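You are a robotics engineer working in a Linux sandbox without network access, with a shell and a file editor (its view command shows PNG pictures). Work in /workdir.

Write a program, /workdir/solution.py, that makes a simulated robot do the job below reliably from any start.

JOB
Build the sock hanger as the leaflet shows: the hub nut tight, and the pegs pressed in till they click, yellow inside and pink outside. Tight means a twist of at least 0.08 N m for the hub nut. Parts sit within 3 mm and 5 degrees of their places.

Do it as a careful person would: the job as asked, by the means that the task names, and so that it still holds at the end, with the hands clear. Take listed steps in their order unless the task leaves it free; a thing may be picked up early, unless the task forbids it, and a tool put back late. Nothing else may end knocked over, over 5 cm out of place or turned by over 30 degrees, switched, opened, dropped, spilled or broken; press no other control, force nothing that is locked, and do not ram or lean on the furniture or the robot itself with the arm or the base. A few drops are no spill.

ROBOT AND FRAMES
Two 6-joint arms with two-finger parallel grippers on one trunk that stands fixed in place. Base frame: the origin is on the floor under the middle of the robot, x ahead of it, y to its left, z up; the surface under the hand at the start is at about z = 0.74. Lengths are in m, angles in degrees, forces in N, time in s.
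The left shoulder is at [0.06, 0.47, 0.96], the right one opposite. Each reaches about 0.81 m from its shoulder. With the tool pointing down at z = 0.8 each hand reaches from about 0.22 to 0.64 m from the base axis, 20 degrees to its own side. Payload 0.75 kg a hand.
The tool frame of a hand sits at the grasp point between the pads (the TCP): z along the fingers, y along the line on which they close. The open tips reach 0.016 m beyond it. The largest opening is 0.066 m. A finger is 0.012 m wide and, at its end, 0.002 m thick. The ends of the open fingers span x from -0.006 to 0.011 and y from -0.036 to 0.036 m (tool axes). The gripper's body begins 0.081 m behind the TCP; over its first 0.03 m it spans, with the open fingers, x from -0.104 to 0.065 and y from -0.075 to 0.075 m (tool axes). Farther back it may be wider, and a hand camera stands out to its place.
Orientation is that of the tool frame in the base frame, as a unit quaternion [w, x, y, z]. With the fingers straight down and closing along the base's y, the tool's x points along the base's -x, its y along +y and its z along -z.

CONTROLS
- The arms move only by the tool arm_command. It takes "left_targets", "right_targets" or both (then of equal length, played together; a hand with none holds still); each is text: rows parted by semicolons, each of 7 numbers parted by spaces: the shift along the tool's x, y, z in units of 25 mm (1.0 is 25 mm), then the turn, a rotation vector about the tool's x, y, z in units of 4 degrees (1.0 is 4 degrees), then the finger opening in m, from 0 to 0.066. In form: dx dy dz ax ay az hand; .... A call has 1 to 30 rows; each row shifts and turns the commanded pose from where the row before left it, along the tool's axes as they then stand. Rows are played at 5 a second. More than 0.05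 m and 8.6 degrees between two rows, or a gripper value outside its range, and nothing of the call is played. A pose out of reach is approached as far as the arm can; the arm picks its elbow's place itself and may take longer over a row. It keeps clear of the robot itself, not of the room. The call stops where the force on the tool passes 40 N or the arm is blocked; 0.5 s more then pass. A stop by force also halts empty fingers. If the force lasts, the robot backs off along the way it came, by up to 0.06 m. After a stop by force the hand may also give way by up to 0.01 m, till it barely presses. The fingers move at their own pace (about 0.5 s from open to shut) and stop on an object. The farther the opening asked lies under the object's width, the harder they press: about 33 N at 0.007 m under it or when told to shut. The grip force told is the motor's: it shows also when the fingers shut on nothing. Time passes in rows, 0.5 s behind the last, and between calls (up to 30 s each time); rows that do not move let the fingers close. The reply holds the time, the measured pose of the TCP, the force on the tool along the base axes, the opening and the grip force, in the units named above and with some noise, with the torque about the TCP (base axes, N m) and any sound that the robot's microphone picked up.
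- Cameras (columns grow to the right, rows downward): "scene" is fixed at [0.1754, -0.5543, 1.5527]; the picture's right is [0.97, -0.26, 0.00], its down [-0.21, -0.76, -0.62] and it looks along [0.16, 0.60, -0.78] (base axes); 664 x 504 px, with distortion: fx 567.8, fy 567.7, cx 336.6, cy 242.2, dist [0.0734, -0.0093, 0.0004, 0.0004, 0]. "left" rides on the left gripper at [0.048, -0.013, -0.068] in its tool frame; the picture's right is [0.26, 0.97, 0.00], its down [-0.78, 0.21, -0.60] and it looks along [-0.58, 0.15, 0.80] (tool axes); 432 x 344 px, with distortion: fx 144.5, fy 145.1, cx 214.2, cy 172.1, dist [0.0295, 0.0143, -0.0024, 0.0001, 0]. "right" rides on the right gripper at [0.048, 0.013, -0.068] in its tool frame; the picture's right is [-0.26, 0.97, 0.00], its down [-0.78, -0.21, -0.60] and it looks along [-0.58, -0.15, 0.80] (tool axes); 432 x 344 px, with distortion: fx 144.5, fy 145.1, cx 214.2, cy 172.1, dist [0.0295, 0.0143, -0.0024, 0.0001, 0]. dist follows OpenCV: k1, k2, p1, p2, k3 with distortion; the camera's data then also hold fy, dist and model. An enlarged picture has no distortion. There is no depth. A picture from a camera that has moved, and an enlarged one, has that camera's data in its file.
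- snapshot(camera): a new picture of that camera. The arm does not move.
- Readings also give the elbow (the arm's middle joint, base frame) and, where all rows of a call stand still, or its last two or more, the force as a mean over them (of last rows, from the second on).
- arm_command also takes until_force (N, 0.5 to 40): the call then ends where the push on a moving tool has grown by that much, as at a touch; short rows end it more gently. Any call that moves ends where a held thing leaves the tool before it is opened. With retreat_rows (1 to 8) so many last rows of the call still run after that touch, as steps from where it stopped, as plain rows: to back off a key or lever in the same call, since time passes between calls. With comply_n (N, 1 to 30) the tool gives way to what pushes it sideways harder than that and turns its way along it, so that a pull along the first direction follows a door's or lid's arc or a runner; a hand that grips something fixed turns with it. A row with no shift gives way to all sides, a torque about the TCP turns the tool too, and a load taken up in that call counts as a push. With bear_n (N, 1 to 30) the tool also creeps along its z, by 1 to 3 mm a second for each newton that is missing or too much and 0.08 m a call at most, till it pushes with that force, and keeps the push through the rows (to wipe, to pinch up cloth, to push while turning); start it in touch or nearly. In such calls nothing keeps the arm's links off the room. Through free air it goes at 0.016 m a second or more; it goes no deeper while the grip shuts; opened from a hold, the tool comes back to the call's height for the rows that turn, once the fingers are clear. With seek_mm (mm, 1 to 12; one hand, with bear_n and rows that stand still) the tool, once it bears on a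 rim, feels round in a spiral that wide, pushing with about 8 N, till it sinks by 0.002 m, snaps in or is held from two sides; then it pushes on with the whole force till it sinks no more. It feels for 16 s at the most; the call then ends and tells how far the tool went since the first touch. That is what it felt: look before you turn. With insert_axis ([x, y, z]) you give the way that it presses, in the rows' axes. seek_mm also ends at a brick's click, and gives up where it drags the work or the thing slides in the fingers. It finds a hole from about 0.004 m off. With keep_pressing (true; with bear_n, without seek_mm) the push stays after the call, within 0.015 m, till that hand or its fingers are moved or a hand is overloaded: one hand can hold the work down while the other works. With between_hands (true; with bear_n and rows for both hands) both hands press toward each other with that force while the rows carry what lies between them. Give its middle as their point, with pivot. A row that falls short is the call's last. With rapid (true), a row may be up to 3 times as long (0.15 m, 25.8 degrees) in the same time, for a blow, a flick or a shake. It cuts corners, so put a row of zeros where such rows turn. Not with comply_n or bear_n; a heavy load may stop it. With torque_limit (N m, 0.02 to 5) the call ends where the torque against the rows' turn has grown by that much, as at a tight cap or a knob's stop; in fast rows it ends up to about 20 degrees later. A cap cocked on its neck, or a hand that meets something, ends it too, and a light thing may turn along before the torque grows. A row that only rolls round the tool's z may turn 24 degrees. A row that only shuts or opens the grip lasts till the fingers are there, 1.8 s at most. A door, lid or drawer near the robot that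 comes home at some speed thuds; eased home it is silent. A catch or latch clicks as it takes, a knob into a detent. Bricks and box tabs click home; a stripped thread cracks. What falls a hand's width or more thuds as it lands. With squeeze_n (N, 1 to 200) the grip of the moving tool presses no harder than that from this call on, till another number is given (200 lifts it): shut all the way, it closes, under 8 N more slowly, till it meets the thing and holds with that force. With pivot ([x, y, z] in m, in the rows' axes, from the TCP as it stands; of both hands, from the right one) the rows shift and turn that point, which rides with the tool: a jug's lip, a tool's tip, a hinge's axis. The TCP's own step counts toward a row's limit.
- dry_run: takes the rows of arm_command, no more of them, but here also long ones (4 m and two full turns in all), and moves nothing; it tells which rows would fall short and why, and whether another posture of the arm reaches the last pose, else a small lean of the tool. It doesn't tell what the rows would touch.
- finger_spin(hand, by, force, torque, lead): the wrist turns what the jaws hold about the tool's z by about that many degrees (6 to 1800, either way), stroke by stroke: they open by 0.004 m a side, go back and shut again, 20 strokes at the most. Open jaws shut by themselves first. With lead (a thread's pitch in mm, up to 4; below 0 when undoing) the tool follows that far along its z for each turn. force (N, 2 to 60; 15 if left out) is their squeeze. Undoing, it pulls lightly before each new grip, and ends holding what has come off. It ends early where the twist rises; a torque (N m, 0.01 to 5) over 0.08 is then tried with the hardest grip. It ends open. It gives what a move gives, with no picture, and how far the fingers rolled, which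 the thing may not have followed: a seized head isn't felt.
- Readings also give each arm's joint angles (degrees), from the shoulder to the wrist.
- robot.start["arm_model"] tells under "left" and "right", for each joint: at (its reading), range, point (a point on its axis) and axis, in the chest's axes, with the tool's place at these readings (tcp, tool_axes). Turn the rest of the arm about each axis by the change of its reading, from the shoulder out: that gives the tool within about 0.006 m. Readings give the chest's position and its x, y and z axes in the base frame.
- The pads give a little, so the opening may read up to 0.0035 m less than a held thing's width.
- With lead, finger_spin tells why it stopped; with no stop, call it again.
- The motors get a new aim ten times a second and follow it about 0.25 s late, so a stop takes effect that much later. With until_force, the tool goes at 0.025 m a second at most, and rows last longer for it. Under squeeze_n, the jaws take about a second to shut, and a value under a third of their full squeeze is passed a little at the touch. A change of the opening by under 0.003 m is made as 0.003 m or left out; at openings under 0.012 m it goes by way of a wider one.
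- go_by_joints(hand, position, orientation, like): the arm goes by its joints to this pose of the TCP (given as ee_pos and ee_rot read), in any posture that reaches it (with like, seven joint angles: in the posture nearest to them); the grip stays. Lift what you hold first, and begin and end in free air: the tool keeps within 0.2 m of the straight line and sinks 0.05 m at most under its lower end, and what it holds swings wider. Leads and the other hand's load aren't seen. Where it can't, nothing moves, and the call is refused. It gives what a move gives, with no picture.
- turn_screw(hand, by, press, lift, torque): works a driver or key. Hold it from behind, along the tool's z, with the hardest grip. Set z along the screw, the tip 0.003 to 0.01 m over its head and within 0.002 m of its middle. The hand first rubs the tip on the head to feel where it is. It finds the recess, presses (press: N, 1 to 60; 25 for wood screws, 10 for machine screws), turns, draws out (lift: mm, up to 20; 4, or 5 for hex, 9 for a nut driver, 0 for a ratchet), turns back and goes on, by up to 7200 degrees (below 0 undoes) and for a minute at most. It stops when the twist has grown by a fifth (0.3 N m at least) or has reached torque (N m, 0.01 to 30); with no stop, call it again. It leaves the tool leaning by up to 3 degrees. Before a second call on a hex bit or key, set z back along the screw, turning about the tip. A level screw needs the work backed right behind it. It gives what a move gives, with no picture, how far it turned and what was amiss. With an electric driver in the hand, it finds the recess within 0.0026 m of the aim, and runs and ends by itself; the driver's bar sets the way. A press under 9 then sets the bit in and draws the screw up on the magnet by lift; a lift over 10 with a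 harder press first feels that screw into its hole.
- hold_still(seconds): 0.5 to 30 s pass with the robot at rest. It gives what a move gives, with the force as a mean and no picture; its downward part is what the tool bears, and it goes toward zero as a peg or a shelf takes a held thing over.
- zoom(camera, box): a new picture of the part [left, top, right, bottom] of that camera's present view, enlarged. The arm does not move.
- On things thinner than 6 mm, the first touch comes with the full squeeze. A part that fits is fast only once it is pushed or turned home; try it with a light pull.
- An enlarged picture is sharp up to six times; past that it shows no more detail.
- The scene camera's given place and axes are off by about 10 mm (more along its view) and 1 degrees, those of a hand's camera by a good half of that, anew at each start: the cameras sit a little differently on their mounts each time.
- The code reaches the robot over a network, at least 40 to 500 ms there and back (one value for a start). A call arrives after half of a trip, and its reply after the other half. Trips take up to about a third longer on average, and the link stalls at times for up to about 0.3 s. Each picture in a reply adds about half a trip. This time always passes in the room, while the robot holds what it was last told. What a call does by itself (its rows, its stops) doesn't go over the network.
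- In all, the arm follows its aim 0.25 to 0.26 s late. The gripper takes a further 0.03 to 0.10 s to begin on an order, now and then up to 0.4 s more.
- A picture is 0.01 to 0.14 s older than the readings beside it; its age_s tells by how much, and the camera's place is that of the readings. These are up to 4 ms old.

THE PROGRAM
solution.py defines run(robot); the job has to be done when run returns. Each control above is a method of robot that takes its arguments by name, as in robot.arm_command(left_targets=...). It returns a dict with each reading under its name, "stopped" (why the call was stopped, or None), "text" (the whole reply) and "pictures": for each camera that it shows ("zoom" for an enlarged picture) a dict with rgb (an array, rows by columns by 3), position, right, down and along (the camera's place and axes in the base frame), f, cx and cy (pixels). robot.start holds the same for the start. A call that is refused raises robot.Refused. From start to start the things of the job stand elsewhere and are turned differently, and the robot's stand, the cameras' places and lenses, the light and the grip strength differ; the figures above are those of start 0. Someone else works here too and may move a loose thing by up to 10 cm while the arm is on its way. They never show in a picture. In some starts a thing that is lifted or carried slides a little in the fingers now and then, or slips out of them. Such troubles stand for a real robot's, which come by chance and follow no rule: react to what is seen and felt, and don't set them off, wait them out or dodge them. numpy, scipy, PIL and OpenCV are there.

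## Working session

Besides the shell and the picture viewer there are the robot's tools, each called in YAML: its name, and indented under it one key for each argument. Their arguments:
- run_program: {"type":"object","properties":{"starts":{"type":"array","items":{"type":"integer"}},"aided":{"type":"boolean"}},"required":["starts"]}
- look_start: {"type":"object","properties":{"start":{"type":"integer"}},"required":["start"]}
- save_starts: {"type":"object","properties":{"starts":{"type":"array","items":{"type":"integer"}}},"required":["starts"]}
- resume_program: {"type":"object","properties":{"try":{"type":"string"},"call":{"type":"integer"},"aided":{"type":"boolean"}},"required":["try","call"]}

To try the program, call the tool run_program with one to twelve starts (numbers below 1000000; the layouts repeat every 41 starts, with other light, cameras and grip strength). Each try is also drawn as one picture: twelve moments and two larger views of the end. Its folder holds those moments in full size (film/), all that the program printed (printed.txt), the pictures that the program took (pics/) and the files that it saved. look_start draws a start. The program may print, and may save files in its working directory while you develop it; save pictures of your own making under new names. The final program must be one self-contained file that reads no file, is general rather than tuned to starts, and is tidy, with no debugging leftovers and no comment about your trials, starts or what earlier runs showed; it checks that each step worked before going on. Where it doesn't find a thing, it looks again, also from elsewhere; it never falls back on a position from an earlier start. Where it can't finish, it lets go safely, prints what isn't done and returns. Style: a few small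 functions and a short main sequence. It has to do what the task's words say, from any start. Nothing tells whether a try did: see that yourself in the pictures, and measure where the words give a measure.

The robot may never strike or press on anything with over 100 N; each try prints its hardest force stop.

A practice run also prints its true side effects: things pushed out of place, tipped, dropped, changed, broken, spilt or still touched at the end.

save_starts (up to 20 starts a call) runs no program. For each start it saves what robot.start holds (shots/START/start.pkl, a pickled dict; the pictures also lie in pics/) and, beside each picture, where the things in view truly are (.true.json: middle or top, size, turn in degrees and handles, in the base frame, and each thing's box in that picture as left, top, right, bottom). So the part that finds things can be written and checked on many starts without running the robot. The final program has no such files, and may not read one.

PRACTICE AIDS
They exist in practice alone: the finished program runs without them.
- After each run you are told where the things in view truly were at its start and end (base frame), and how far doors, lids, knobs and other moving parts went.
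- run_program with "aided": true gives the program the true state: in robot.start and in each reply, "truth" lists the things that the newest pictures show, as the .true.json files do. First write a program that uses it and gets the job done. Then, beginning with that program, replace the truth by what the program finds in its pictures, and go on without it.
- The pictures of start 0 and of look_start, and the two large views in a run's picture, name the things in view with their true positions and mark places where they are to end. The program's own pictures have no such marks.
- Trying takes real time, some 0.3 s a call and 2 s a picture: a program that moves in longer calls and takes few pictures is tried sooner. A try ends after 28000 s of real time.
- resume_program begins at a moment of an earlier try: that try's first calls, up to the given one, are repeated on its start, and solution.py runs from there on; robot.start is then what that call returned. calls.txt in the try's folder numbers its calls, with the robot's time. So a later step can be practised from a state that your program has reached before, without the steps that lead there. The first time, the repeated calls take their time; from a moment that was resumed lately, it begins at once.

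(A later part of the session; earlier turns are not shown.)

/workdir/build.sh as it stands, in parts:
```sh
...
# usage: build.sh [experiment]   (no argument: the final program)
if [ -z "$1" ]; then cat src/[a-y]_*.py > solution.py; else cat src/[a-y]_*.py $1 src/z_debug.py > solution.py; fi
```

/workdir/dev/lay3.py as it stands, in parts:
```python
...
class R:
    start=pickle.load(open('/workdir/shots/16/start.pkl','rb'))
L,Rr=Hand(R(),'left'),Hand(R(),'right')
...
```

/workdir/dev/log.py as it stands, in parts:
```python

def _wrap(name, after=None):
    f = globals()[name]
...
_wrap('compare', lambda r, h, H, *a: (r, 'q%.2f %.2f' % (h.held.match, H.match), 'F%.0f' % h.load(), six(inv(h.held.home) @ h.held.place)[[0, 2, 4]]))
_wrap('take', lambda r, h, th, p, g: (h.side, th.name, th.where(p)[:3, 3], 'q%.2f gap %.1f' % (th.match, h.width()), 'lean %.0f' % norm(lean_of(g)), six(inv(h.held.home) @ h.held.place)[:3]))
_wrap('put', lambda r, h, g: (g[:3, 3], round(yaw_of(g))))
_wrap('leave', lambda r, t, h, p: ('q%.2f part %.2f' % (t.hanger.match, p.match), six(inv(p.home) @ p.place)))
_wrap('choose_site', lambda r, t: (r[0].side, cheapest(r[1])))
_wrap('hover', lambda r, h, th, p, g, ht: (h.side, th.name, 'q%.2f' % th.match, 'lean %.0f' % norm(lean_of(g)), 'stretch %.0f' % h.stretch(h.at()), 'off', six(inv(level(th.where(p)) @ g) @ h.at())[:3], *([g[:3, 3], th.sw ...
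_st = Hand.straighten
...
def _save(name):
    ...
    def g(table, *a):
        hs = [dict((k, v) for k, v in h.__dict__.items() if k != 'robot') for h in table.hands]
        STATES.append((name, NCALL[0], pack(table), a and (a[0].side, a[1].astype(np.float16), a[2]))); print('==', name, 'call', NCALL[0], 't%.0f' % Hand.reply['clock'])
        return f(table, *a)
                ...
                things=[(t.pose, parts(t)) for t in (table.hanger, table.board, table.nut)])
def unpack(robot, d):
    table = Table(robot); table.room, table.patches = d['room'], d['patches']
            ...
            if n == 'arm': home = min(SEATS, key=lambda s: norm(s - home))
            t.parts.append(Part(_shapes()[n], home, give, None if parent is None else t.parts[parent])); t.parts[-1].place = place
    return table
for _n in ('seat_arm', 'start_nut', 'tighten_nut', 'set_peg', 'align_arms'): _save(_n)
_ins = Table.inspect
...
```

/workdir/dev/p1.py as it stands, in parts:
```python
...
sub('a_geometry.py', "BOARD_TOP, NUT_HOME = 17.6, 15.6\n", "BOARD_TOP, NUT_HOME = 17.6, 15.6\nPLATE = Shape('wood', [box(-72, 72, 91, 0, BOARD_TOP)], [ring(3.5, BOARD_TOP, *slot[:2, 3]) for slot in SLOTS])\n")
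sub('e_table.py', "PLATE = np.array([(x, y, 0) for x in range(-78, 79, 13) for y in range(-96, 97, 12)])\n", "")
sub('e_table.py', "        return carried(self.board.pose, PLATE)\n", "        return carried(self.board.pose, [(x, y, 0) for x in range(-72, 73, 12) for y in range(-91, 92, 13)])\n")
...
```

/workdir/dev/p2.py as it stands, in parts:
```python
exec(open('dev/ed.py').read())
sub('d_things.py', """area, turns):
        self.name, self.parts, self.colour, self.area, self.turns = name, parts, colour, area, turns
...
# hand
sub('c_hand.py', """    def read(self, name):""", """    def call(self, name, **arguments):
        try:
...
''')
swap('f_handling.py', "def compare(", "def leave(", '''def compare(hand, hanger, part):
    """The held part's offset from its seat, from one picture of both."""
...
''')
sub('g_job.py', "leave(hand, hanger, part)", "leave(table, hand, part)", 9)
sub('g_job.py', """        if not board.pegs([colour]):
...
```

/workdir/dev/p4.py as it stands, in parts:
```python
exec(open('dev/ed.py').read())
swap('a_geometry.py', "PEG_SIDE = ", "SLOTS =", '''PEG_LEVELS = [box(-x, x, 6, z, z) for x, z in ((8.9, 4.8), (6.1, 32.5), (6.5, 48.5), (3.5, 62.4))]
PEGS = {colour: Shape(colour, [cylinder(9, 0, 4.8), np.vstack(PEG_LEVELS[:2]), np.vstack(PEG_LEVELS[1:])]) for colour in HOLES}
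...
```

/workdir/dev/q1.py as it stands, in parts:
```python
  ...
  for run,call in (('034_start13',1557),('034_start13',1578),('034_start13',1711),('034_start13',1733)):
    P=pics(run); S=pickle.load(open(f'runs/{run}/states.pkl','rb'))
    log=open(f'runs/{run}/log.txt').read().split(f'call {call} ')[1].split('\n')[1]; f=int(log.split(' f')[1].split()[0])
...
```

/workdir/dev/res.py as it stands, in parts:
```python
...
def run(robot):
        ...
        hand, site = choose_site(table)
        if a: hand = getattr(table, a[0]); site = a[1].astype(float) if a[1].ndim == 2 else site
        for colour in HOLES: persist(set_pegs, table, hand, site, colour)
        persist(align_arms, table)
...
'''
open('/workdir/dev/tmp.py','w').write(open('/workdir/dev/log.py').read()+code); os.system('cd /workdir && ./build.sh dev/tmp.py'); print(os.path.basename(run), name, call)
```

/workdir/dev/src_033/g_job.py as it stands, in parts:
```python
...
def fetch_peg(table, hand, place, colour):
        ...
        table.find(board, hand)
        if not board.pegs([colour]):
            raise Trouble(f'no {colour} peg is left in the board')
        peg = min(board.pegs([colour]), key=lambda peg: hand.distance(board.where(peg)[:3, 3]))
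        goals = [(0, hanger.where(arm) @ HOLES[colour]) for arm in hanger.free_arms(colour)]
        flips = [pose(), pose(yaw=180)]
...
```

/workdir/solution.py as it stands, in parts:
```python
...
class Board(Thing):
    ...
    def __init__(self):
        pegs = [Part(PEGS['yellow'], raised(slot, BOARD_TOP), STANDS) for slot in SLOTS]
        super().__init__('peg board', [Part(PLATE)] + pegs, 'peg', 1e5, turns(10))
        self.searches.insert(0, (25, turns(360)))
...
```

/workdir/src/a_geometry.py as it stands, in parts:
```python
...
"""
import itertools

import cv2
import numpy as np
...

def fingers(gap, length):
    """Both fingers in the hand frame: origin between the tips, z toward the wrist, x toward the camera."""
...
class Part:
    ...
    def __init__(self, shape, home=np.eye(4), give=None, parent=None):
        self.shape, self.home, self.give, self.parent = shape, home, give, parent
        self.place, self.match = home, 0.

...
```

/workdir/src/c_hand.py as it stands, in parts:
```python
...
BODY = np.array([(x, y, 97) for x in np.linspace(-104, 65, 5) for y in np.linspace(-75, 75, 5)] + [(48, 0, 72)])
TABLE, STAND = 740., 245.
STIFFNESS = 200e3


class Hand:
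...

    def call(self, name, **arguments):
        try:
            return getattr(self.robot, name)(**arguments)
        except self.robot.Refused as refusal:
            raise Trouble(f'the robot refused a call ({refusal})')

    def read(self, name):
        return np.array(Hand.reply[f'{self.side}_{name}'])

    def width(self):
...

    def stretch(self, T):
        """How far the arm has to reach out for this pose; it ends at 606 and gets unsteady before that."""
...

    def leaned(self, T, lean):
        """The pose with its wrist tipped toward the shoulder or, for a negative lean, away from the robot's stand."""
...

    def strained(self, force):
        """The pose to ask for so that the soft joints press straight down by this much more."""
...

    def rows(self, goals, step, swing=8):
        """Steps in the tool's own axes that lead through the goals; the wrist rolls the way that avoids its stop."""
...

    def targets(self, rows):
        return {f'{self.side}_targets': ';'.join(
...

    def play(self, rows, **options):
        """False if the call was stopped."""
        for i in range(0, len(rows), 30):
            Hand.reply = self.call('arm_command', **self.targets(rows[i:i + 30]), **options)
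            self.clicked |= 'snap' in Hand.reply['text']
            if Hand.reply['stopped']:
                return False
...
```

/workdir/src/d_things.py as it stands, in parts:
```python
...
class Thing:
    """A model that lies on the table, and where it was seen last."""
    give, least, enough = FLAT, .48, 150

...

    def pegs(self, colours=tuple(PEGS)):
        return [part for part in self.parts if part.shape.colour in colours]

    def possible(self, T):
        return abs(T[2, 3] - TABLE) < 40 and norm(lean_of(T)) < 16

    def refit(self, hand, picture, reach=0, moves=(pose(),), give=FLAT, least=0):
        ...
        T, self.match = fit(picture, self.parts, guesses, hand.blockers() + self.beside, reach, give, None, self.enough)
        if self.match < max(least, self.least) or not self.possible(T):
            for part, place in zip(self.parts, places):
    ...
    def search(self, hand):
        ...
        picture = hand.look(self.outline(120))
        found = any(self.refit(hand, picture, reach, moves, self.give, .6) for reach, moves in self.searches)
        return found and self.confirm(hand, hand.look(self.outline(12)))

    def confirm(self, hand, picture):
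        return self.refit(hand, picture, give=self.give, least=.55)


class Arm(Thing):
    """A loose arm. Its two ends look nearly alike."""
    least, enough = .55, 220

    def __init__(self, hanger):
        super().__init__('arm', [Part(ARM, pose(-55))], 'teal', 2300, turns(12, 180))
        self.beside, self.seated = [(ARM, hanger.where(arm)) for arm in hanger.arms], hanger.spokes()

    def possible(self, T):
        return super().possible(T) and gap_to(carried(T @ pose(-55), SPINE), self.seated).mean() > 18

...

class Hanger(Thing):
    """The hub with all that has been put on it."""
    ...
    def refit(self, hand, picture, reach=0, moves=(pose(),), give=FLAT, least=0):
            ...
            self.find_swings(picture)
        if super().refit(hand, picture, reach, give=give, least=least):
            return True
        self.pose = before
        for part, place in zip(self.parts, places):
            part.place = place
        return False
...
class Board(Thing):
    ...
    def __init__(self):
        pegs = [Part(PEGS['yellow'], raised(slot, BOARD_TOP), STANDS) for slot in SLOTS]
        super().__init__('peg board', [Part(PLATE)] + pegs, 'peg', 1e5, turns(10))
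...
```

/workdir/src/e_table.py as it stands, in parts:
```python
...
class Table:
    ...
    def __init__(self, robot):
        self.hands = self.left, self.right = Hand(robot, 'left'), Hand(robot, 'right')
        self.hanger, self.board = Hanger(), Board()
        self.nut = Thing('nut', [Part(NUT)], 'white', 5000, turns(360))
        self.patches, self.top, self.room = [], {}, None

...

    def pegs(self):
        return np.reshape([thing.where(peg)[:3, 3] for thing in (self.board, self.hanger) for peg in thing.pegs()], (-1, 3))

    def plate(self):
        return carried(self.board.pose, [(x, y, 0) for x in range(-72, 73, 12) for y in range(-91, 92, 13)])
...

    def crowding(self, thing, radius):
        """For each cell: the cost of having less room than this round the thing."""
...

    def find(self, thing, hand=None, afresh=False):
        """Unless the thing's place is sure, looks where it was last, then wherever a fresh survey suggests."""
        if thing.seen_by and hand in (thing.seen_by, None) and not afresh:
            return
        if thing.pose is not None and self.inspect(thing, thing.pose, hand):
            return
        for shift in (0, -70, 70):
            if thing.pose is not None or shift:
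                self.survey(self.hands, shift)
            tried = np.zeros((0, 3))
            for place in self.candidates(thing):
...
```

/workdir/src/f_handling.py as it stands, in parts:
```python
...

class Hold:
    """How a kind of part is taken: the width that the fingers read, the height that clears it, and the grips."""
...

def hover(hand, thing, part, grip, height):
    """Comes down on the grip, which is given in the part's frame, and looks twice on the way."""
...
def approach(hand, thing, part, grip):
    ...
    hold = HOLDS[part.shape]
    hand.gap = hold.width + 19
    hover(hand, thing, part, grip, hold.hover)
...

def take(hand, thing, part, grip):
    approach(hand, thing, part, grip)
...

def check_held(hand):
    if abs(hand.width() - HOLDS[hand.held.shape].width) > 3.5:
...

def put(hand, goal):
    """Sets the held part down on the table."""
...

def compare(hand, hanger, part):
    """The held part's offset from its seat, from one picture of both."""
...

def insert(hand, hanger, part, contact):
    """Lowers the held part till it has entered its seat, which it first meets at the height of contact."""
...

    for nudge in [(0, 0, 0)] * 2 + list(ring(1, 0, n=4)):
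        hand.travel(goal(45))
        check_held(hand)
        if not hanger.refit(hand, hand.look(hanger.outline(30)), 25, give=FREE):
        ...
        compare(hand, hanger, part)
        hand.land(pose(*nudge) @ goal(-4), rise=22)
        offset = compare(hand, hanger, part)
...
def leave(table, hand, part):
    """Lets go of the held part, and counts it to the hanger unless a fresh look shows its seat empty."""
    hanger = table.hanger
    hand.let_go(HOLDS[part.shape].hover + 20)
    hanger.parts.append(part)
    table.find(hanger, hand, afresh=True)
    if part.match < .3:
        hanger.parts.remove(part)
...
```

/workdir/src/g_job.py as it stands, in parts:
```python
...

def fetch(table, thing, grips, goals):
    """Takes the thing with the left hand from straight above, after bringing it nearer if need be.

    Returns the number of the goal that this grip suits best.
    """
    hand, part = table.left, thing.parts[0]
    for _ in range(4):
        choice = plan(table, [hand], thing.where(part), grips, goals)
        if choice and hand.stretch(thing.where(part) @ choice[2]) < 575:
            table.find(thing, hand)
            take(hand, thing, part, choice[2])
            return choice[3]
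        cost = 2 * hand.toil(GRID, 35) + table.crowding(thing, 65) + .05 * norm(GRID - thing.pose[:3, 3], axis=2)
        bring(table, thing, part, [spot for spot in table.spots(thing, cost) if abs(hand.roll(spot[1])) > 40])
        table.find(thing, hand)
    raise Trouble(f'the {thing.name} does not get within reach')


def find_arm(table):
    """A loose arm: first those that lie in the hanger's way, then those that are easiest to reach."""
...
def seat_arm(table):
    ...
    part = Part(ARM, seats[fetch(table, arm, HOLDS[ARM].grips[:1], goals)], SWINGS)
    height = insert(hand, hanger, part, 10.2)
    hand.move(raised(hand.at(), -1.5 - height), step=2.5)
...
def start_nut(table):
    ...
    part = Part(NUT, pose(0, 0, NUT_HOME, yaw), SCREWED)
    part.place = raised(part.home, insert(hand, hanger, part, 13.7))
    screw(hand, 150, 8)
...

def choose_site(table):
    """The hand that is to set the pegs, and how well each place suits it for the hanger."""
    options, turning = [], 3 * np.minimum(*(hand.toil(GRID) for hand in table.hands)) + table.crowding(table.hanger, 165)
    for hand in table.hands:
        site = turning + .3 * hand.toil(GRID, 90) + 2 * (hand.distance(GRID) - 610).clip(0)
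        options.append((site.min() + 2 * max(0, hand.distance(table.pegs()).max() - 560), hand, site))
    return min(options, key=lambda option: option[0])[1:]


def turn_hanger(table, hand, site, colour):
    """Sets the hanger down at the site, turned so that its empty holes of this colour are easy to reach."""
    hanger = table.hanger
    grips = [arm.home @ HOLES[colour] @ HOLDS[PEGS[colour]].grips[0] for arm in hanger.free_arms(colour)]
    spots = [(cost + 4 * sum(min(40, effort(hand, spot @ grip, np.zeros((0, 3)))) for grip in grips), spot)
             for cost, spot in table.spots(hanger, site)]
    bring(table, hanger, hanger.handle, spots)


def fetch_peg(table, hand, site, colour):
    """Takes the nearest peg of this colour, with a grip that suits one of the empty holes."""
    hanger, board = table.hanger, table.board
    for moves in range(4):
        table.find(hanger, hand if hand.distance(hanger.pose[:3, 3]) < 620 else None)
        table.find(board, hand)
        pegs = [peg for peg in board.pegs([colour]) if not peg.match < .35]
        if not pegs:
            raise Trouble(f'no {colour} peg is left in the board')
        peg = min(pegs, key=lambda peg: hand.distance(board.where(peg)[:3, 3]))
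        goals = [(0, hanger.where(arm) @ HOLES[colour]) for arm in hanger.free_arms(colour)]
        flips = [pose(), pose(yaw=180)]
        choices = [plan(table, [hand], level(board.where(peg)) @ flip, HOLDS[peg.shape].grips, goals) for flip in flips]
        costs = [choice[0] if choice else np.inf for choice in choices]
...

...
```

```bash
cd /workdir; cp -r src dev/src_035; cat > dev/ed1.py <<'EOF'
exec(open('/workdir/dev/ed.py').read())
# ---- geometry
sub('a_geometry.py', 'import itertools\n', 'import itertools\nfrom collections import namedtuple\n')
swap('a_geometry.py', 'def fingers(gap, length):', 'WEDGE =', '''def finger(y, heights):
    """Points of a finger with its pad at y, in the hand frame: origin between the tips, z toward the wrist, x toward the camera."""
    return np.array([(x, y + np.copysign(out * z, y), z) for z in heights for x, out in (
        (5.1 + .275 * z, .128), (5.1 + .192 * z, .433), (0, .433), (-5.1 - .345 * z, .09), (-5.1 - .345 * z, .433))])


def fingers(gap, length):
    return Shape('dark', [finger(side * abs(gap) / 2, (.01, length)) for side in (1., -1.)])


''')
# ---- hand
sub('c_hand.py', "TABLE, STAND = 740., 245.\nSTIFFNESS = 200e3\n", "TABLE, STAND = 740., 245.\nLINK, STIFFNESS = 302, 200e3\n")
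swap('c_hand.py', '    def call(self', '    def read(self', '''    def call(self, name, **arguments):
        try:
            reply = getattr(self.robot, name)(**arguments)
        except self.robot.Refused as refusal:
            raise Trouble(f'the robot refused a call ({refusal})')
        self.clicked |= 'snap' in reply['text']
        return reply

''')
sub('c_hand.py', "            self.clicked |= 'snap' in Hand.reply['text']\n", "")
swap('c_hand.py', '    def stretch(self', '    def leaned(', '''    def wrist(self, T):
        return carried(self.as_read(T), [0, 0, -200]) - self.shoulder

    def stretch(self, T):
        """How far the arm has to reach out for this pose; it ends at 606 and gets unsteady before that."""
        x, y, z = self.wrist(T)
        return max(norm([x, y, z]), LINK + norm([np.hypot(x, y) - LINK, min(z - 47, 0)]))

''')
swap('c_hand.py', '    def strained(self', '    def rows(', '''    def strained(self, force, T=None):
        """The pose to ask for so that the soft joints press straight down by this much more."""
        T = self.at() if T is None else T
        half = self.wrist(T) / 2
        up = np.cross(np.cross(half, [0, 0, 1]), half)
        elbow = self.shoulder + half + up / norm(up) * np.sqrt(max(0, LINK ** 2 - half @ half))
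        for joint in (elbow, self.shoulder):
            bend = np.degrees(np.cross(T[:3, 3] - joint, [0, 0, -force]) / STIFFNESS)
            T = pose(*joint, lean=bend) @ pose(*-joint) @ T
        return T

''')
swap('c_hand.py', '    def targets(self', '    def play(', '''    def targets(self, rows, gap):
        return {f'{self.side}_targets': ';'.join(
            ' '.join(f'{v:.4f}' for v in (*row[:3] / 25, *row[3:] / 4, gap / 1000)) for row in rows)}

    def can_reach(self, goals, gap):
        return 'every row is in reach' in self.call('dry_run', **self.targets(self.rows(goals, 999, 90), gap))['text']

''')
sub('c_hand.py', "self.targets(rows[i:i + 30])", "self.targets(rows[i:i + 30], self.gap)")
# ---- things
sub('d_things.py', "give, least, enough = FLAT, .48, 150", "give, least, sure, enough = FLAT, .48, .6, 150")
sub('d_things.py', "    def possible(self, T):\n        return abs(", "    def possible(self, picture, T):\n        return abs(")
sub('d_things.py', "not self.possible(T):", "not self.possible(picture, T):")
sub('d_things.py', "self.give, .6) for reach", "self.give, self.sure) for reach")
sub('d_things.py', "give=self.give, least=.55)", "give=self.give, least=self.sure - .05)")
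sub('d_things.py', "    def possible(self, T):\n        return super().possible(T) and", "    def possible(self, picture, T):\n        return super().possible(picture, T) and")
sub('d_things.py', "class Hanger(Thing):", '''class Nut(Thing):
    """The loose nut. It has few edges, so it also has to show as a white disc."""
    least, sure = .38, .45

    def __init__(self):
        super().__init__('nut', [Part(NUT)], 'white', 5000, turns(360))

    def possible(self, picture, T):
        inside, around = (picture.sample(picture.masks['white'], carried(T, ring(r, 4))[None]).mean() for r in (28, 48))
        return super().possible(picture, T) and inside - around > .4


class Hanger(Thing):''')
sub('d_things.py', """        if super().refit(hand, picture, reach, give=give, least=least):
            return True
""", """        if super().refit(hand, picture, reach, give=give, least=least):
            for arm, swing in zip(self.arms, self.swings()):
                arm.place = arm.home @ pose(yaw=np.clip(swing, -15, 15))
            return True
""")
swap('d_things.py', '''    def confirm(self, hand, picture):
        """Makes sure that the model is no row''', None, '''    def confirm(self, hand, picture):
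        """Makes sure that the model is no row of slots off, and tells the pegs' colours: the pinkest ones are pink."""
        def pinkness(peg):
            body = picture.outline([(peg.shape, inv(picture.eye) @ self.where(peg))]) > 0
            return (picture.masks['pink'][body].sum() - picture.masks['yellow'][body].sum()) / (body.sum() + 1)

        rows = [pose(x, y) for x in (0, -50, 50) for y in (0, -46, 46)]
        if not self.refit(hand, picture, 0, rows, FREE, self.sure):
            return False
        yellow = len(self.pegs(['yellow']))
        for rank, peg in enumerate(sorted(self.pegs(), key=pinkness)):
            peg.shape = PEGS['yellow' if rank < yellow else 'pink']
        return True
''')
sub('d_things.py', "pegs = [Part(PEGS['yellow'], raised(slot, BOARD_TOP), STANDS) for slot in SLOTS]", "pegs = [Part(peg, raised(slot, BOARD_TOP), STANDS) for slot, peg in zip(SLOTS, itertools.cycle(PEGS.values()))]")
# ---- table
sub('e_table.py', """        self.hanger, self.board = Hanger(), Board()
        self.nut = Thing('nut', [Part(NUT)], 'white', 5000, turns(360))
""", "        self.hanger, self.board, self.nut = Hanger(), Board(), Nut()\n")
swap('e_table.py', '    def pegs(self):', '    def plate(', '''    def pegs(self, but=None):
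        things = [thing for thing in (self.board, self.hanger) if thing is not but]
        return np.reshape([thing.where(peg)[:3, 3] for thing in things for peg in thing.pegs()], (-1, 3))

''')
sub('e_table.py', '    def crowding(self', '''    def headroom(self, thing, goal):
        """How high the thing has to be carried on its straight way to the goal."""
        way = np.linspace(thing.pose[:3, 3], goal[:3, 3], 30)
        if gap_to(way, self.pegs(thing)).min() < max(thing.radius() + 12, 110):
            return 115
        return 45 if gap_to(way, np.vstack([self.clutter(thing), self.loose_arms()])).min() < thing.radius() + 5 else 14

    def crowding(self''')
sub('d_things.py', '    def pegs(self, colours', '''    def radius(self):
        return norm((self.outline() - self.pose[:3, 3])[:, :2], axis=1).max()

    def pegs(self, colours''')
# ---- handling
swap('f_handling.py', 'class Hold:', 'def hover(', '''# How a kind of part is taken: the fingers' opening before and after, the height that clears it, the grips,
# the leans that may be added to them, and the force with which it is pressed in.
Hold = namedtuple('Hold', 'opening width hover grips leans push', defaults=((0,), 0))
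Plan = namedtuple('Plan', 'hand start grip goal')

AROUND, FLIPS = range(0, 360, 20), turns(180)
LEANS = (0, 8, 16, 24, 32, 40, 46, -10, -20, -30, -40)
PITCHES = [pose(lean=(0, pitch, 0)) for pitch in (0, 7, -7, 14, -14, 21, -21, 28, -28, 35, -35)]
HOLDS = {ARM: Hold(30, 10.9, 22, [pose(x, 0, 3.5, yaw) for x in (38, 75) for yaw in (180, 0)], LEANS),
         HUB: Hold(30, 10.2, 20, [pose(0, 0, 19.5, yaw) for yaw in AROUND], LEANS),
         NUT: Hold(49, 29.7, 20, [pose(0, 0, 9, yaw) for yaw in AROUND], LEANS),
         **{peg: Hold(30, 10.9, 60, [pose(0, 0, 10, 180) @ pitch for pitch in PITCHES], push=28) for peg in PEGS.values()}}
TOPS = {ARM: [(x, 0, 15.5) for x in (0, 55, 110)], HUB: ring(37, 15.6, n=6), NUT: ring(27, 4, n=8)}


def effort(hand, T, opening, pegs):
    """0 for an easy pose of the hand, more for an awkward one, and infinite if it is out of reach or collides."""
    stretch, body = hand.stretch(T), carried(T, BODY)
    if stretch > 592 or body[:, 2].min() < TABLE + 15:
        return np.inf
    jaws = carried(T, np.vstack([finger(side * opening / 2, (0, 25, 50, 75)) for side in (1., -1.)]))
    body_gap, jaws_gap = (gap_to(points[points[:, 2] < TABLE + 84], pegs).min(initial=99) for points in (body, jaws))
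    if body_gap < 30 or jaws_gap < 5 or jaws[:, 0].min() < STAND - 80:
        return np.inf
    roll, cramped = abs(hand.roll(T)), max(0, STAND - 40 - jaws[:, 0].min(), 240 - hand.distance(T[:3, 3]))
    return max(0, stretch - 552) ** 2 / 25 + 3 * max(0, roll - 165) + roll / 100 + 2 * cramped + 2 * max(0, 16 - jaws_gap)


def plan(table, hands, hold, starts, goals, limits=(999, 999), moved=None):
    """The easiest way to take a part at one of the starts and move it to one of the goals, each given with its cost.

    The limits are those of the effort at both ends. The plan's grip is the hand's pose in the part's frame.
    """
    options, pegs = [], (table.pegs(), table.pegs(moved))
    for hand, (i, start), grip, lean in itertools.product(hands, enumerate(starts), hold.grips, hold.leans):
        T = hand.leaned(start @ grip @ pose(z=6), lean) @ pose(z=-6)
        T, aslant = raised(T, hold.opening / 2 * abs(T[2, 1])), abs(T[2, 1])
        first = effort(hand, T, hold.opening, pegs[0]) if aslant < .4 else np.inf
        for k, (cost, goal) in enumerate(goals if first < limits[0] else ()):
            last = effort(hand, goal @ inv(start) @ T, hold.opening, pegs[1])
            if last < limits[1]:
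                options.append((cost + first + last + 60 * aslant + norm(lean_of(T)), Plan(hand, i, inv(start) @ T, k)))
    refused = []
    for _, choice in sorted(options, key=lambda option: option[0]):
        hand = choice.hand
        ends = starts[choice.start] @ choice.grip, hand.strained(hold.push, goals[choice.goal][1] @ choice.grip)
        if len(refused) < 60 and not any(other is hand and np.allclose(T, end) for other, T in refused for end in ends):
            failed = next((T for T in ends if not table.use(hand).can_reach([T], hold.opening)), None)
            if failed is None:
                return choice
            refused.append((hand, failed))
    return None


''')
sub('f_handling.py', "hand.gap = hold.width + 19", "hand.gap = hold.opening")
swap('f_handling.py', 'def take(', 'def check_held(', '''def take(hand, thing, part, grip, height):
    approach(hand, thing, part, grip)
    hand.held = Part(part.shape, inv(grip), GRIPPED)
    hand.origin, thing.seen_by = level(thing.where(part)), None
    hand.held.place = inv(hand.at()) @ hand.origin
    hand.lift(height)
    check_held(hand)


''')
swap('f_handling.py', 'def put(', 'def compare(', '''def put(hand, goal, height=100):
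    """Carries the held part at this height and sets it down on the table."""
    goal = pose(*goal[:2, 3], hand.origin[2, 3], yaw_of(goal)) @ inv(hand.held.home)
    hand.travel(raised(goal, min(height, 25)), goal[2, 3] + height - TABLE)
    check_held(hand)
    for depth in (0, 4, 8, 12):
        hand.move(raised(goal, -depth), step=4)
        if hand.at()[2, 3] > goal[2, 3] - depth + 3:
            break
    hand.let_go(40)


def drag(table, hands, thing, part):
    """Slides a thing that cannot be gripped to an easier place, with the tips of the shut fingers pressed on its top."""
    away = norm(GRID - thing.pose[:3, 3], axis=2)
    cost = np.minimum(*(hand.toil(GRID, 35) for hand in table.hands)) + table.crowding(thing, 45) + 4 * (away - 70).clip(0)
    shift, start = pose(*(cheapest(cost) - thing.pose[:3, 3])[:2]), thing.where(part)
    hold = Hold(0, 0, 22, [pose(*top, yaw) for top in TOPS[part.shape] for yaw in range(0, 360, 30)], LEANS)
    choice = plan(table, hands, hold, [start], [(0, shift @ start)], moved=thing)
    if not choice:
        raise Trouble(f'the {thing.name} is out of reach')
    hand = choice.hand
    table.find(thing, hand)
    hand.gap = 0
    hover(hand, thing, part, choice.grip, hold.hover)
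    hand.press(hand.load() + 6)
    hand.move(shift @ hand.at(), step=5)
    hand.lift(40)
    thing.pose, thing.seen_by = shift @ thing.pose, None


def bring(table, thing, part, spots):
    """Moves the thing to one of the spots or, if neither hand can, between the hands, from where the other one can."""
    free = [hand for hand in table.hands if not hand.held]
    between = np.maximum(*(hand.toil(GRID) for hand in table.hands)) + table.crowding(thing, thing.radius())
    for spots in (spots, table.spots(thing, between)):
        goals = [(cost, spot @ part.place) for cost, spot in spots if cost < min(cost for cost, _ in spots) + 40]
        choice = plan(table, free, HOLDS[part.shape], [thing.where(part)], goals, (35, 60), thing)
        if choice:
            table.find(thing, choice.hand)
            goal = goals[choice.goal][1]
            height = table.headroom(thing, goal)
            take(choice.hand, thing, part, choice.grip, min(height, 45))
            put(choice.hand, goal, height)
            thing.pose = goal @ inv(part.place)
            return
    drag(table, free, thing, part)


''')
sub('f_handling.py', 'def insert(hand, hanger, part, contact):', 'def insert(table, hand, part, contact):')
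sub('f_handling.py', '''    for nudge in [(0, 0, 0)] * 2 + list(ring(1, 0, n=4)):
        hand.travel(goal(45))
''', '''    hanger = table.hanger
    for nudge in [(0, 0, 0)] * 2 + list(ring(1, 0, n=4)):
        way = np.linspace(hand.at()[:3, 3], goal(45)[:3, 3], 30)
        hand.travel(goal(45), 125 if part.parent or gap_to(way, table.pegs()).min() < 130 else 55)
''')
# ---- job
swap('g_job.py', 'def fetch(', 'def find_arm(', '''def fetch(table, thing, grips, goals):
    """Takes the thing with the left hand from straight above, after bringing it nearer if need be.

    Returns the number of the goal that this grip suits best.
    """
    hand, part = table.left, thing.parts[0]
    for _ in range(5):
        choice = plan(table, [hand], HOLDS[part.shape]._replace(grips=grips, leans=[0]), [thing.where(part)], goals, (25, 999))
        if choice:
            table.find(thing, hand)
            take(hand, thing, part, choice.grip, 45)
            return choice.goal
        cost = 2 * hand.toil(GRID, 35) + table.crowding(thing, 65) + .05 * norm(GRID - thing.pose[:3, 3], axis=2)
        bring(table, thing, part, [spot for spot in table.spots(thing, cost) if abs(hand.roll(spot[1])) > 40])
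        table.find(thing, hand)
    raise Trouble(f'the {thing.name} does not get within reach')


''')
sub('g_job.py', 'insert(hand, hanger, part, 10.2)', 'insert(table, hand, part, 10.2)')
sub('g_job.py', 'insert(hand, hanger, part, 13.7)', 'insert(table, hand, part, 13.7)')
swap('g_job.py', 'def choose_site(', 'def withdraw(', '''def choose_site(table):
    """The hand that is to set most of the pegs, and the place near it where the hanger can be turned round."""
    options = []
    for hand in table.hands:
        cost = 3 * table.crowding(table.hanger, 160) + 3 * (table.left.distance(GRID) - 630).clip(0)
        cost += 2 * np.minimum(*(either.toil(GRID) for either in table.hands))
        cost += .5 * hand.toil(GRID, 110) + 3 * (hand.distance(GRID) - 630).clip(0)
        options.append((cost.min() + 5 * max(0, hand.distance(table.pegs()).max() - 600), hand, cheapest(cost)))
    return min(options, key=lambda option: option[0])[1:]


def turn_hanger(table, hand, site, colour):
    """Sets the hanger down at the site, turned so that its empty holes of this colour are easy to reach."""
    def cost(hole):
        poses = [hole @ grip for grip in hold.grips[:7]]
        return min(40, *(effort(hand, hand.strained(10, T), hold.opening, pegs) + norm(lean_of(T)) / 2 for T in poses))

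    hanger, hold, pegs = table.hanger, HOLDS[PEGS[colour]], table.pegs(table.hanger)
    spots = [pose(*site[:2], hanger.pose[2, 3]) @ turn for turn in turns(10)]
    spots = [spot for spot in spots if norm(six(inv(hanger.pose) @ spot)[[0, 1, 5]]) > 20]
    bring(table, hanger, hanger.handle,
          [(2 * sum(cost(spot @ arm.home @ HOLES[colour]) for arm in hanger.free_arms(colour)), spot) for spot in spots])


def fetch_peg(table, main, site, colour):
    """Takes a peg of this colour with a grip that suits one of the empty holes. Returns the hand that holds it."""
    hanger, board = table.hanger, table.board
    for limit in (20, 30, 60, 999):
        table.find(hanger)
        table.find(board)
        starts = [(peg, flip) for peg in board.pegs([colour]) for flip in FLIPS]
        goals = [(0, hanger.where(arm) @ HOLES[colour]) for arm in hanger.free_arms(colour)]
        choice = plan(table, table.hands, HOLDS[PEGS[colour]], [level(board.where(peg)) @ flip for peg, flip in starts], goals, (999, limit))
        if choice:
            hand, (peg, flip) = choice.hand, starts[choice.start]
            table.find(hanger, hand)
            table.find(board, hand)
            peg.home, peg.place = peg.home @ flip, peg.place @ flip
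            take(hand, board, peg, choice.grip, 85)
            board.parts.remove(peg)
            board.seen_by = hand
            return hand
        turn_hanger(table, main, site, colour)
    raise Trouble(f'no {colour} peg and hole are within reach')


def set_peg(table, main, site, colour):
    hanger = table.hanger
    hand = next((hand for hand in table.hands if hand.held), None) or fetch_peg(table, main, site, colour)
    parts = [Part(PEGS[colour], HOLES[colour], SNAPPED, arm) for arm in hanger.free_arms(colour)]
    hold = HOLDS[PEGS[colour]]._replace(grips=[inv(hand.held.home)])
    table.find(hanger, hand)
    choice = plan(table, [hand], hold, [hand.at() @ hand.held.home], [(0, hanger.where(part)) for part in parts])
    if not choice:
        turn_hanger(table, hand, site, colour)
        raise Trouble(f'no hole for the {colour} peg is within reach')
    part, hand.clicked = parts[choice.goal], False
    insert(table, hand, part, 9.8)
    for _ in range(3):
        hand.press(36)
        part.fast = hand.clicked or compare(hand, hanger, part)[2] < 1
        if part.fast:
            break
        hand.unload()
    leave(table, hand, part)


def set_pegs(table, main, site, colour):
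    while table.hanger.free_arms(colour):
        set_peg(table, main, site, colour)


def nudge(table, arm, angle):
    """Turns an arm by nearly closing the fingers round the place to which its pink peg is to come."""
    hanger, start = table.hanger, table.hanger.where(arm)
    grips = [pose(yaw=angle) @ raised(HOLES['pink'], 16) @ flip @ pitch for flip in FLIPS for pitch in PITCHES]
    choice = plan(table, table.hands, Hold(60, 14, 50, grips), [start], [(0, start)])
    if not choice:
        raise Trouble('an arm that has swung aside is out of reach')
    hand = choice.hand
    table.find(hanger, hand)
    hand.gap = 60
    hover(hand, hanger, arm, choice.grip, 50)
    hand.grip(14)
    hand.grip(36)
    hand.lift(70)
    table.find(hanger, hand, afresh=True)


def align_arms(table):
    """Brings each arm that has swung aside back to the middle of its slot. A push that falls short is made longer."""
    hanger, beyond = table.hanger, np.full(6, .8)
    table.find(hanger)
    for pushes in range(20):
        swings = hanger.swings()
        k = abs(swings).argmax()
        if abs(swings[k]) < .9 + pushes / 30:
            return
        nudge(table, hanger.arms[k], np.clip(-swings[k] - np.sign(swings[k]) * beyond[k], -9, 9))
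        if abs(swings[k]) < 5:
            beyond[k] = np.clip(beyond[k] + .7 * np.sign(swings[k]) * hanger.swings()[k], 0, 3)
    raise Trouble('the arms do not stay in line')


def check_pegs(table):
    loose = [peg for peg in table.hanger.pegs() if not peg.fast or peg.match < .2]
    if loose:
        raise Trouble(f'{len(loose)} of the pegs did not click or do not show in their holes')


''')
sub('g_job.py', "        persist(align_arms, table)\n", "        persist(align_arms, table, tries=2)\n        check_pegs(table)\n")
sub('a_geometry.py', "self.place, self.match = home, 0.", "self.place, self.match, self.fast = home, 0., False")
EOF
python dev/ed1.py; ./build.sh; python -c "import ast;ast.parse(open('solution.py').read())"; python -m pyflakes solution.py 2>&1 | head
```

```text
python3.13: No module named pyflakes
```

```bash
cd /workdir; cat > dev/ed2.py <<'EOF'
exec(open('/workdir/dev/ed.py').read())
swap('f_handling.py', "    refused = []\n", "def hover(", '''    for _, choice in sorted(options, key=lambda option: option[0]):
        hand, goal = choice.hand, goals[choice.goal][1] @ choice.grip
        if reachable(hand, starts[choice.start] @ choice.grip) and reachable(hand, hand.strained(hold.push, goal)):
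            return choice
    return None


''')
sub('f_handling.py', "    options, pegs = [], (table.pegs(), table.pegs(moved))\n", '''    def reachable(hand, T):
        key = hand, *six(T).round()
        if key not in verdicts and len(verdicts) < 80:
            verdicts[key] = table.use(hand).can_reach(T, hold.opening)
        return verdicts.get(key)

    options, verdicts, pegs = [], {}, (table.pegs(), table.pegs(moved))
''')
sub('c_hand.py', "def can_reach(self, goals, gap):", "def can_reach(self, T, gap):")
sub('c_hand.py', "self.rows(goals, 999, 90), gap", "self.rows([T], 999, 90), gap")
swap('e_table.py', "    def find(self", "        if thing.pose is not None and self.inspect", '''    def find(self, thing, hand=None, afresh=False):
        """Makes sure of the thing's place, as this hand sees it, and clears the way for that hand."""
        if afresh or not thing.seen_by or hand not in (thing.seen_by, None):
            self.locate(thing, hand)
        if hand:
            self.use(hand)

    def locate(self, thing, hand):
        """Looks where the thing was last, then wherever a fresh survey suggests."""
''')
swap('e_table.py', "    def headroom(", "    def crowding(", '''    def headroom(self, thing, start, goal):
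        """How high the thing has to be carried on its straight way."""
        way, radius = np.linspace(start[:3, 3], goal[:3, 3], 30), thing.radius()
        if gap_to(way, self.pegs(thing)).min() < max(radius + 12, 120) or way[:, 0].min() - radius < STAND - 85:
            return 115
        return 48 if gap_to(way, np.vstack([self.clutter(thing), self.loose_arms()])).min() < radius + 5 else 14

''')
sub('f_handling.py', "height = table.headroom(thing, goal)", "height = table.headroom(thing, thing.pose, goal)")
sub('f_handling.py', 'def insert(table, hand, part, contact):', 'def insert(hand, hanger, part, contact, clear=125):')
sub('f_handling.py', '''    hanger = table.hanger
    for nudge in [(0, 0, 0)] * 2 + list(ring(1, 0, n=4)):
        way = np.linspace(hand.at()[:3, 3], goal(45)[:3, 3], 30)
        hand.travel(goal(45), 125 if part.parent or gap_to(way, table.pegs()).min() < 130 else 55)
''', '''    for shift in [(0, 0, 0)] * 2 + list(ring(1, 0, n=4)):
        hand.travel(goal(45), clear)
''')
sub('f_handling.py', "pose(*nudge)", "pose(*shift)")
sub('g_job.py', 'insert(table, hand, part, 10.2)', 'insert(hand, hanger, part, 10.2, 8 + table.headroom(arm, arm.pose, hanger.pose))')
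sub('g_job.py', "    part.place = raised(part.home, insert(table, hand, part, 13.7))", "    clear = 8 + table.headroom(table.nut, table.nut.pose, hanger.pose)\n    part.place = raised(part.home, insert(hand, hanger, part, 13.7, clear))")
sub('g_job.py', 'insert(table, hand, part, 9.8)', 'insert(hand, hanger, part, 9.8)')
sub('g_job.py', "    for limit in (20, 30, 60, 999):\n", "    if not board.pegs([colour]):\n        raise Trouble(f'no {colour} peg is left in the board')\n    for limit in (20, 30, 60, 999):\n")
import re
s=open('/workdir/dev/log.py').read()
s=s.replace("lambda r, h, th, p, g: (h.side, th.name, th.where","lambda r, h, th, p, g, ht: (h.side, th.name, th.where")
s=s.replace("_wrap('put', lambda r, h, g: (g[:3, 3], round(yaw_of(g))))","_wrap('put', lambda r, h, g, ht=100: (g[:3, 3], round(yaw_of(g)), 'height', ht))\n_wrap('drag', lambda r, t, hs, th, p: (th.name, th.pose[:3, 3]))\n_wrap('nudge', lambda r, t, arm, a: (t.hanger.arms.index(arm), '%.1f' % a, t.hanger.swings()))")
s=s.replace("cheapest(r[1])","r[1]").replace("if ht == 26 else","if ht == 50 else").replace("a[1].astype(np.float16)","a[1]")
s=s.replace("('q%.2f part %.2f' % (t.hanger.match, p.match),","('q%.2f part %.2f' % (t.hanger.match, p.match), p.shape.colour, h.clicked,")
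s=s.replace("t.parts[-1].place = place","t.parts[-1].place = place; t.parts[-1].fast = True")
s+='''_plan = plan
def plan(table, hands, hold, starts, goals, *a, **k):
    n, t0 = NCALL[0], time.process_time(); r = _plan(table, hands, hold, starts, goals, *a, **k)
    if not r or NCALL[0] - n > 4: print('   plan', r and r.hand.side, 'calls', NCALL[0] - n, 'cpu %.1f' % (time.process_time() - t0), starts[0][:2, 3], *a[:1])
    return r
'''
open('/workdir/dev/log.py','w').write(s)
s=open('/workdir/dev/res.py').read()
s=s.replace("        if a: hand = getattr(table, a[0]); site = a[1].astype(float) if a[1].ndim == 2 else site\n","        if a and a[1].ndim == 1: hand, site = getattr(table, a[0]), a[1]\n").replace("persist(align_arms, table)","persist(align_arms, table, tries=2); check_pegs(table)")
open('/workdir/dev/res.py','w').write(s)
sub('z_debug.py', "        def g(**kw): NCALL[0] += 1; return v(**kw)\n", "        def g(**kw):\n            NCALL[0] += 1\n            if Hand.reply and Hand.reply['clock'] > CAP: raise Capped\n            return v(**kw)\n")
sub('z_debug.py', "class Counted:", "class Capped(Exception): pass\nCAP = globals().get('CAP', 4600)\nclass Counted:")
sub('z_debug.py', "    try: _run(robot)\n", "    try: _run(robot)\n    except Capped: print('CAPPED')\n")
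EOF
python dev/ed2.py; cat > dev/s1.py <<'EOF'
import pickle,time,sys,os
os.system('./build.sh dev/log.py')
src=open('solution.py').read().split('def _wrap(name')[0]+'''
STATES=[]
def _shapes(): return dict(hub=HUB, arm=ARM, nut=NUT, plate=PLATE, **PEGS)
'''+'def unpack'+open('dev/log.py').read().split('def unpack')[1].split('for _n in')[0]
exec(src); np.set_printoptions(precision=0, suppress=True, linewidth=220)
class R:
    class Refused(Exception): pass
    start=pickle.load(open('shots/16/start.pkl','rb'))
    def dry_run(s,**k): return {'text':'every row is in reach'}
def load(run,k):
    S=pickle.load(open(f'runs/{run}/states.pkl','rb')); s=S[k] if isinstance(k,int) else [x for x in S if x[0]==k][0]
    return unpack(R(),s[2]),s
Table.find=lambda *a,**k:None; Table.survey=lambda *a,**k:None; Table.use=lambda s,h:h
LOG=[]
def take(h,th,p,g,ht):
    if th.name=='peg board':
        h.held=Part(p.shape,inv(g)); T=th.where(p)@g; h.at=lambda:T; LOG.append('%s%d'%(h.side[0],norm(lean_of(g))))
    else: LOG.append('[%s %s lean %d'%(h.side,th.name,round(norm(lean_of(g)))))
def put(h,g,ht): LOG.append('to %s h%d]'%(g[:2,3],ht))
def insert(h,H,p,c,*a): LOG[-1]+='/%d'%h.stretch(H.where(p)@inv(h.held.home)); h.clicked=True
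def leave(t,h,p): t.hanger.parts.append(p); h.held=None
def hover(h,th,p,g,ht): LOG.append('%s%d/%d'%(h.side[0],norm(lean_of(g)),h.stretch(th.where(p)@g)))
for n in ('press','grip','lift','move'): setattr(Hand,n,lambda *a,**k:None)
EOF
cat > dev/x2.py <<'EOF'
exec(open('dev/s1.py').read())
import json
def things(n):
    T={}
    for c in ('scene','left','right'):
        for t in json.load(open(f'/workdir/shots/{n}/pics/000_{c}.true.json'))['things']: T[(t['name'],tuple(t['centre']))]=t
    return list(T.values())
exec('def board'+open('dev/lay3.py').read().split('def board')[1].split('def layout')[0])
for n in map(int,sys.argv[1:]):
    t,s=load('035_start19','set_peg'); t.board.pose=board(n)[0]; t.patches=[]
    for p,c in zip(t.board.pegs(),'pyyypyypppyp'): p.shape=PEGS['pink' if c=='p' else 'yellow']
    parts=np.vstack([t.plate(),[[*np.array(x['centre'][:2])*1000,0] for x in things(n)]])
    top=(GRID[...,0]>max(160,parts[:,0].min()-75))&(GRID[...,0]<parts[:,0].max()+60)&(GRID[...,1]>parts[:,1].min()-55)&(GRID[...,1]<650); t.room=gap_to(GRID,GRID[~top])
    t.hanger.pose=pose(400,260,740,20); LOG.clear(); t0=time.time()
    h,site=choose_site(t)
    try:
        for c in HOLES: set_pegs(t,h,site,c); LOG.append('|')
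        for arm in t.hanger.arms: nudge(t,arm,3)
    except Trouble as e: LOG.append(str(e).upper())
    print(n,t.board.pose[:2,3],h.side,site[:2],'%.0fs'%(time.time()-t0),*LOG,flush=True)
EOF
python dev/x2.py 0 1 2 3 5 10 11 26 27 32 33 35
```

```text
0 [ 345. -240.] right [355.  40.] 7s [left hub lean 0 to [355.  40.] h14] r0/549 r6/557 [left hub lean 0 to [355.  40.] h14] r0/541 r7/557 [left hub lean 0 to [355.  40.] h14] r0/541 [left hub lean 0 to [355.  40.] h14] r0/548 | r0/526 [left hub lean 0 to [355.  40.] h14] r0/456 r14/541 [left hub lean 0 to [355.  40.] h14] r0/527 [left hub lean 0 to [355.  40.] h14] r0/550 r14/551 | r0/462 r0/555 l0/392 r13/552 l0/473 l21/558
1 [ 344. -364.] right [355. -85.] 4s [left hub lean 24 to [355. -85.] h14] r0/529 r0/555 r0/467 r0/443 r6/550 [right hub lean 0 to [355. -85.] h14] r0/538 | r0/438 r6/550 r7/555 r14/454 [right hub lean 0 to [355. -85.] h14] r0/493 r0/529 | r20/451 r0/374 l0/551 l6/531 r13/557 r0/498
2 [ 447. -168.] right [390.  80.] 4s [left hub lean 0 to [390.  80.] h14] r7/547 r6/560 [left hub lean 0 to [390.  80.] h14] r7/546 r7/556 [left hub lean 0 to [390.  80.] h14] r6/553 r7/559 | r0/539 r0/531 [left hub lean 0 to [390.  80.] h14] r0/536 r7/498 [left hub lean 0 to [390.  80.] h14] r0/537 r0/523 | r0/538 r0/532 l0/441 l0/389 l6/555 l21/571
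3 [ 301. -233.] right [355.  25.] 4s l35/482 [left hub lean 0 to [355.  25.] h14] r0/525 r0/499 r0/566 [left hub lean 0 to [355.  25.] h14] r0/520 r0/505 | r0/459 r14/520 [left hub lean 0 to [355.  25.] h14] r0/448 r0/564 r14/525 [left hub lean 0 to [355.  25.] h14] r21/563 | l6/434 r21/545 l28/556 l0/456 r0/563 r0/456
5 [ 414. -162.] right [415.  90.] 3s l35/482 [left hub lean 0 to [415.  90.] h14] r14/550 r14/558 [left hub lean 0 to [415.  90.] h14] r13/550 r21/553 [left hub lean 0 to [415.  90.] h14] r7/567 | r0/541 r0/558 [left hub lean 0 to [415.  90.] h14] r0/550 r0/562 [left hub lean 0 to [415.  90.] h14] r0/542 r0/563 | r0/545 r7/555 l0/435 l0/406 l0/560 l21/578
10 [ 532. -224.] right [415.  50.] 5s [left hub lean 0 to [415.  50.] h14] r6/550 r0/561 [left hub lean 0 to [415.  50.] h14] r6/540 r7/542 [left hub lean 0 to [415.  50.] h14] r7/530 [left hub lean 0 to [415.  50.] h14] r6/528 | r0/536 r0/502 [left hub lean 0 to [415.  50.] h14] r0/533 r0/506 [left hub lean 0 to [415.  50.] h14] r14/505 [left hub lean 0 to [415.  50.] h14] [left hub lean 0 to [415.  50.] h14] r35/486 | l0/555 l0/434 r0/548 AN ARM THAT HAS SWUNG ASIDE IS OUT OF REACH
11 [ 338. -149.] right [320. 105.] 6s [left hub lean 0 to [320. 105.] h14] r0/552 r13/557 [left hub lean 0 to [320. 105.] h14] r6/565 r0/552 [left hub lean 0 to [320. 105.] h14] r0/555 r14/557 | r0/555 [left hub lean 0 to [320. 105.] h14] r0/541 [left hub lean 0 to [320. 105.] h14] r0/549 [left hub lean 0 to [320. 105.] h14] r0/555 [left hub lean 0 to [320. 105.] h14] r0/555 [left hub lean 0 to [320. 105.] h14] r0/554 | r0/559 l0/551 l21/416 l20/475 l13/376 l0/422
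26 [384.   3.] left [425. 285.] 5s l0/484 l0/478 l0/424 l0/408 l14/383 l14/377 | l0/534 l0/528 l20/481 l28/468 l34/374 [left hub lean 0 to [425. 285.] h14] [left hub lean 0 to [425. 285.] h14] [left hub lean 0 to [425. 285.] h14] [left hub lean 0 to [425. 285.] h14] NO PINK PEG AND HOLE ARE WITHIN REACH
27 [ 489. -104.] right [340. 130.] 5s l35/482 [left hub lean 0 to [340. 130.] h14] r14/553 r14/553 [left hub lean 0 to [340. 130.] h14] r13/548 r27/543 [left hub lean 0 to [340. 130.] h14] r28/499 | r0/562 [left hub lean 0 to [340. 130.] h14] r0/529 r21/558 [left hub lean 0 to [340. 130.] h14] r0/529 [left hub lean 0 to [340. 130.] h14] r34/471 [left hub lean 0 to [340. 130.] h14] [left hub lean 0 to [340. 130.] h14] r35/517 | l0/425 l0/323 l7/554 l0/550 l13/472 l21/409
32 [ 294. -183.] right [355.  65.] 5s l21/418 [left hub lean 0 to [355.  65.] h14] r0/546 r0/541 [left hub lean 0 to [355.  65.] h14] r0/546 r0/546 [left hub lean 0 to [355.  65.] h14] r0/543 | r0/495 r13/542 l28/353 [left hub lean 0 to [355.  65.] h14] r6/535 [left hub lean 0 to [355.  65.] h14] r0/545 [left hub lean 0 to [355.  65.] h14] r0/545 | l14/457 r0/483 l0/490 l0/374 l20/547 r0/553
33 [ 322. -104.] right [355. 160.] 2s l0/484 l7/502 l21/454 l20/404 l35/368 l28/374 | l14/487 l28/496 r34/557 l28/360 [left hub lean 0 to [355. 160.] h14] r7/547 [left hub lean 0 to [355. 160.] h14] r6/547 | l6/544 l0/491 l21/415 l0/539 l13/356 l0/355
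35 [ 281. -178.] right [355.  80.] 5s [left hub lean 0 to [355.  80.] h14] r0/555 r0/559 [left hub lean 0 to [355.  80.] h14] r0/548 r7/549 [left hub lean 0 to [355.  80.] h14] r7/553 r6/528 | r0/535 r14/550 [left hub lean 0 to [355.  80.] h14] r0/556 [left hub lean 0 to [355.  80.] h14] r0/551 [left hub lean 0 to [355.  80.] h14] r0/557 [left hub lean 0 to [355.  80.] h14] r0/556 | r6/555 l14/556 l14/437 r0/496 l0/365 l0/464
```

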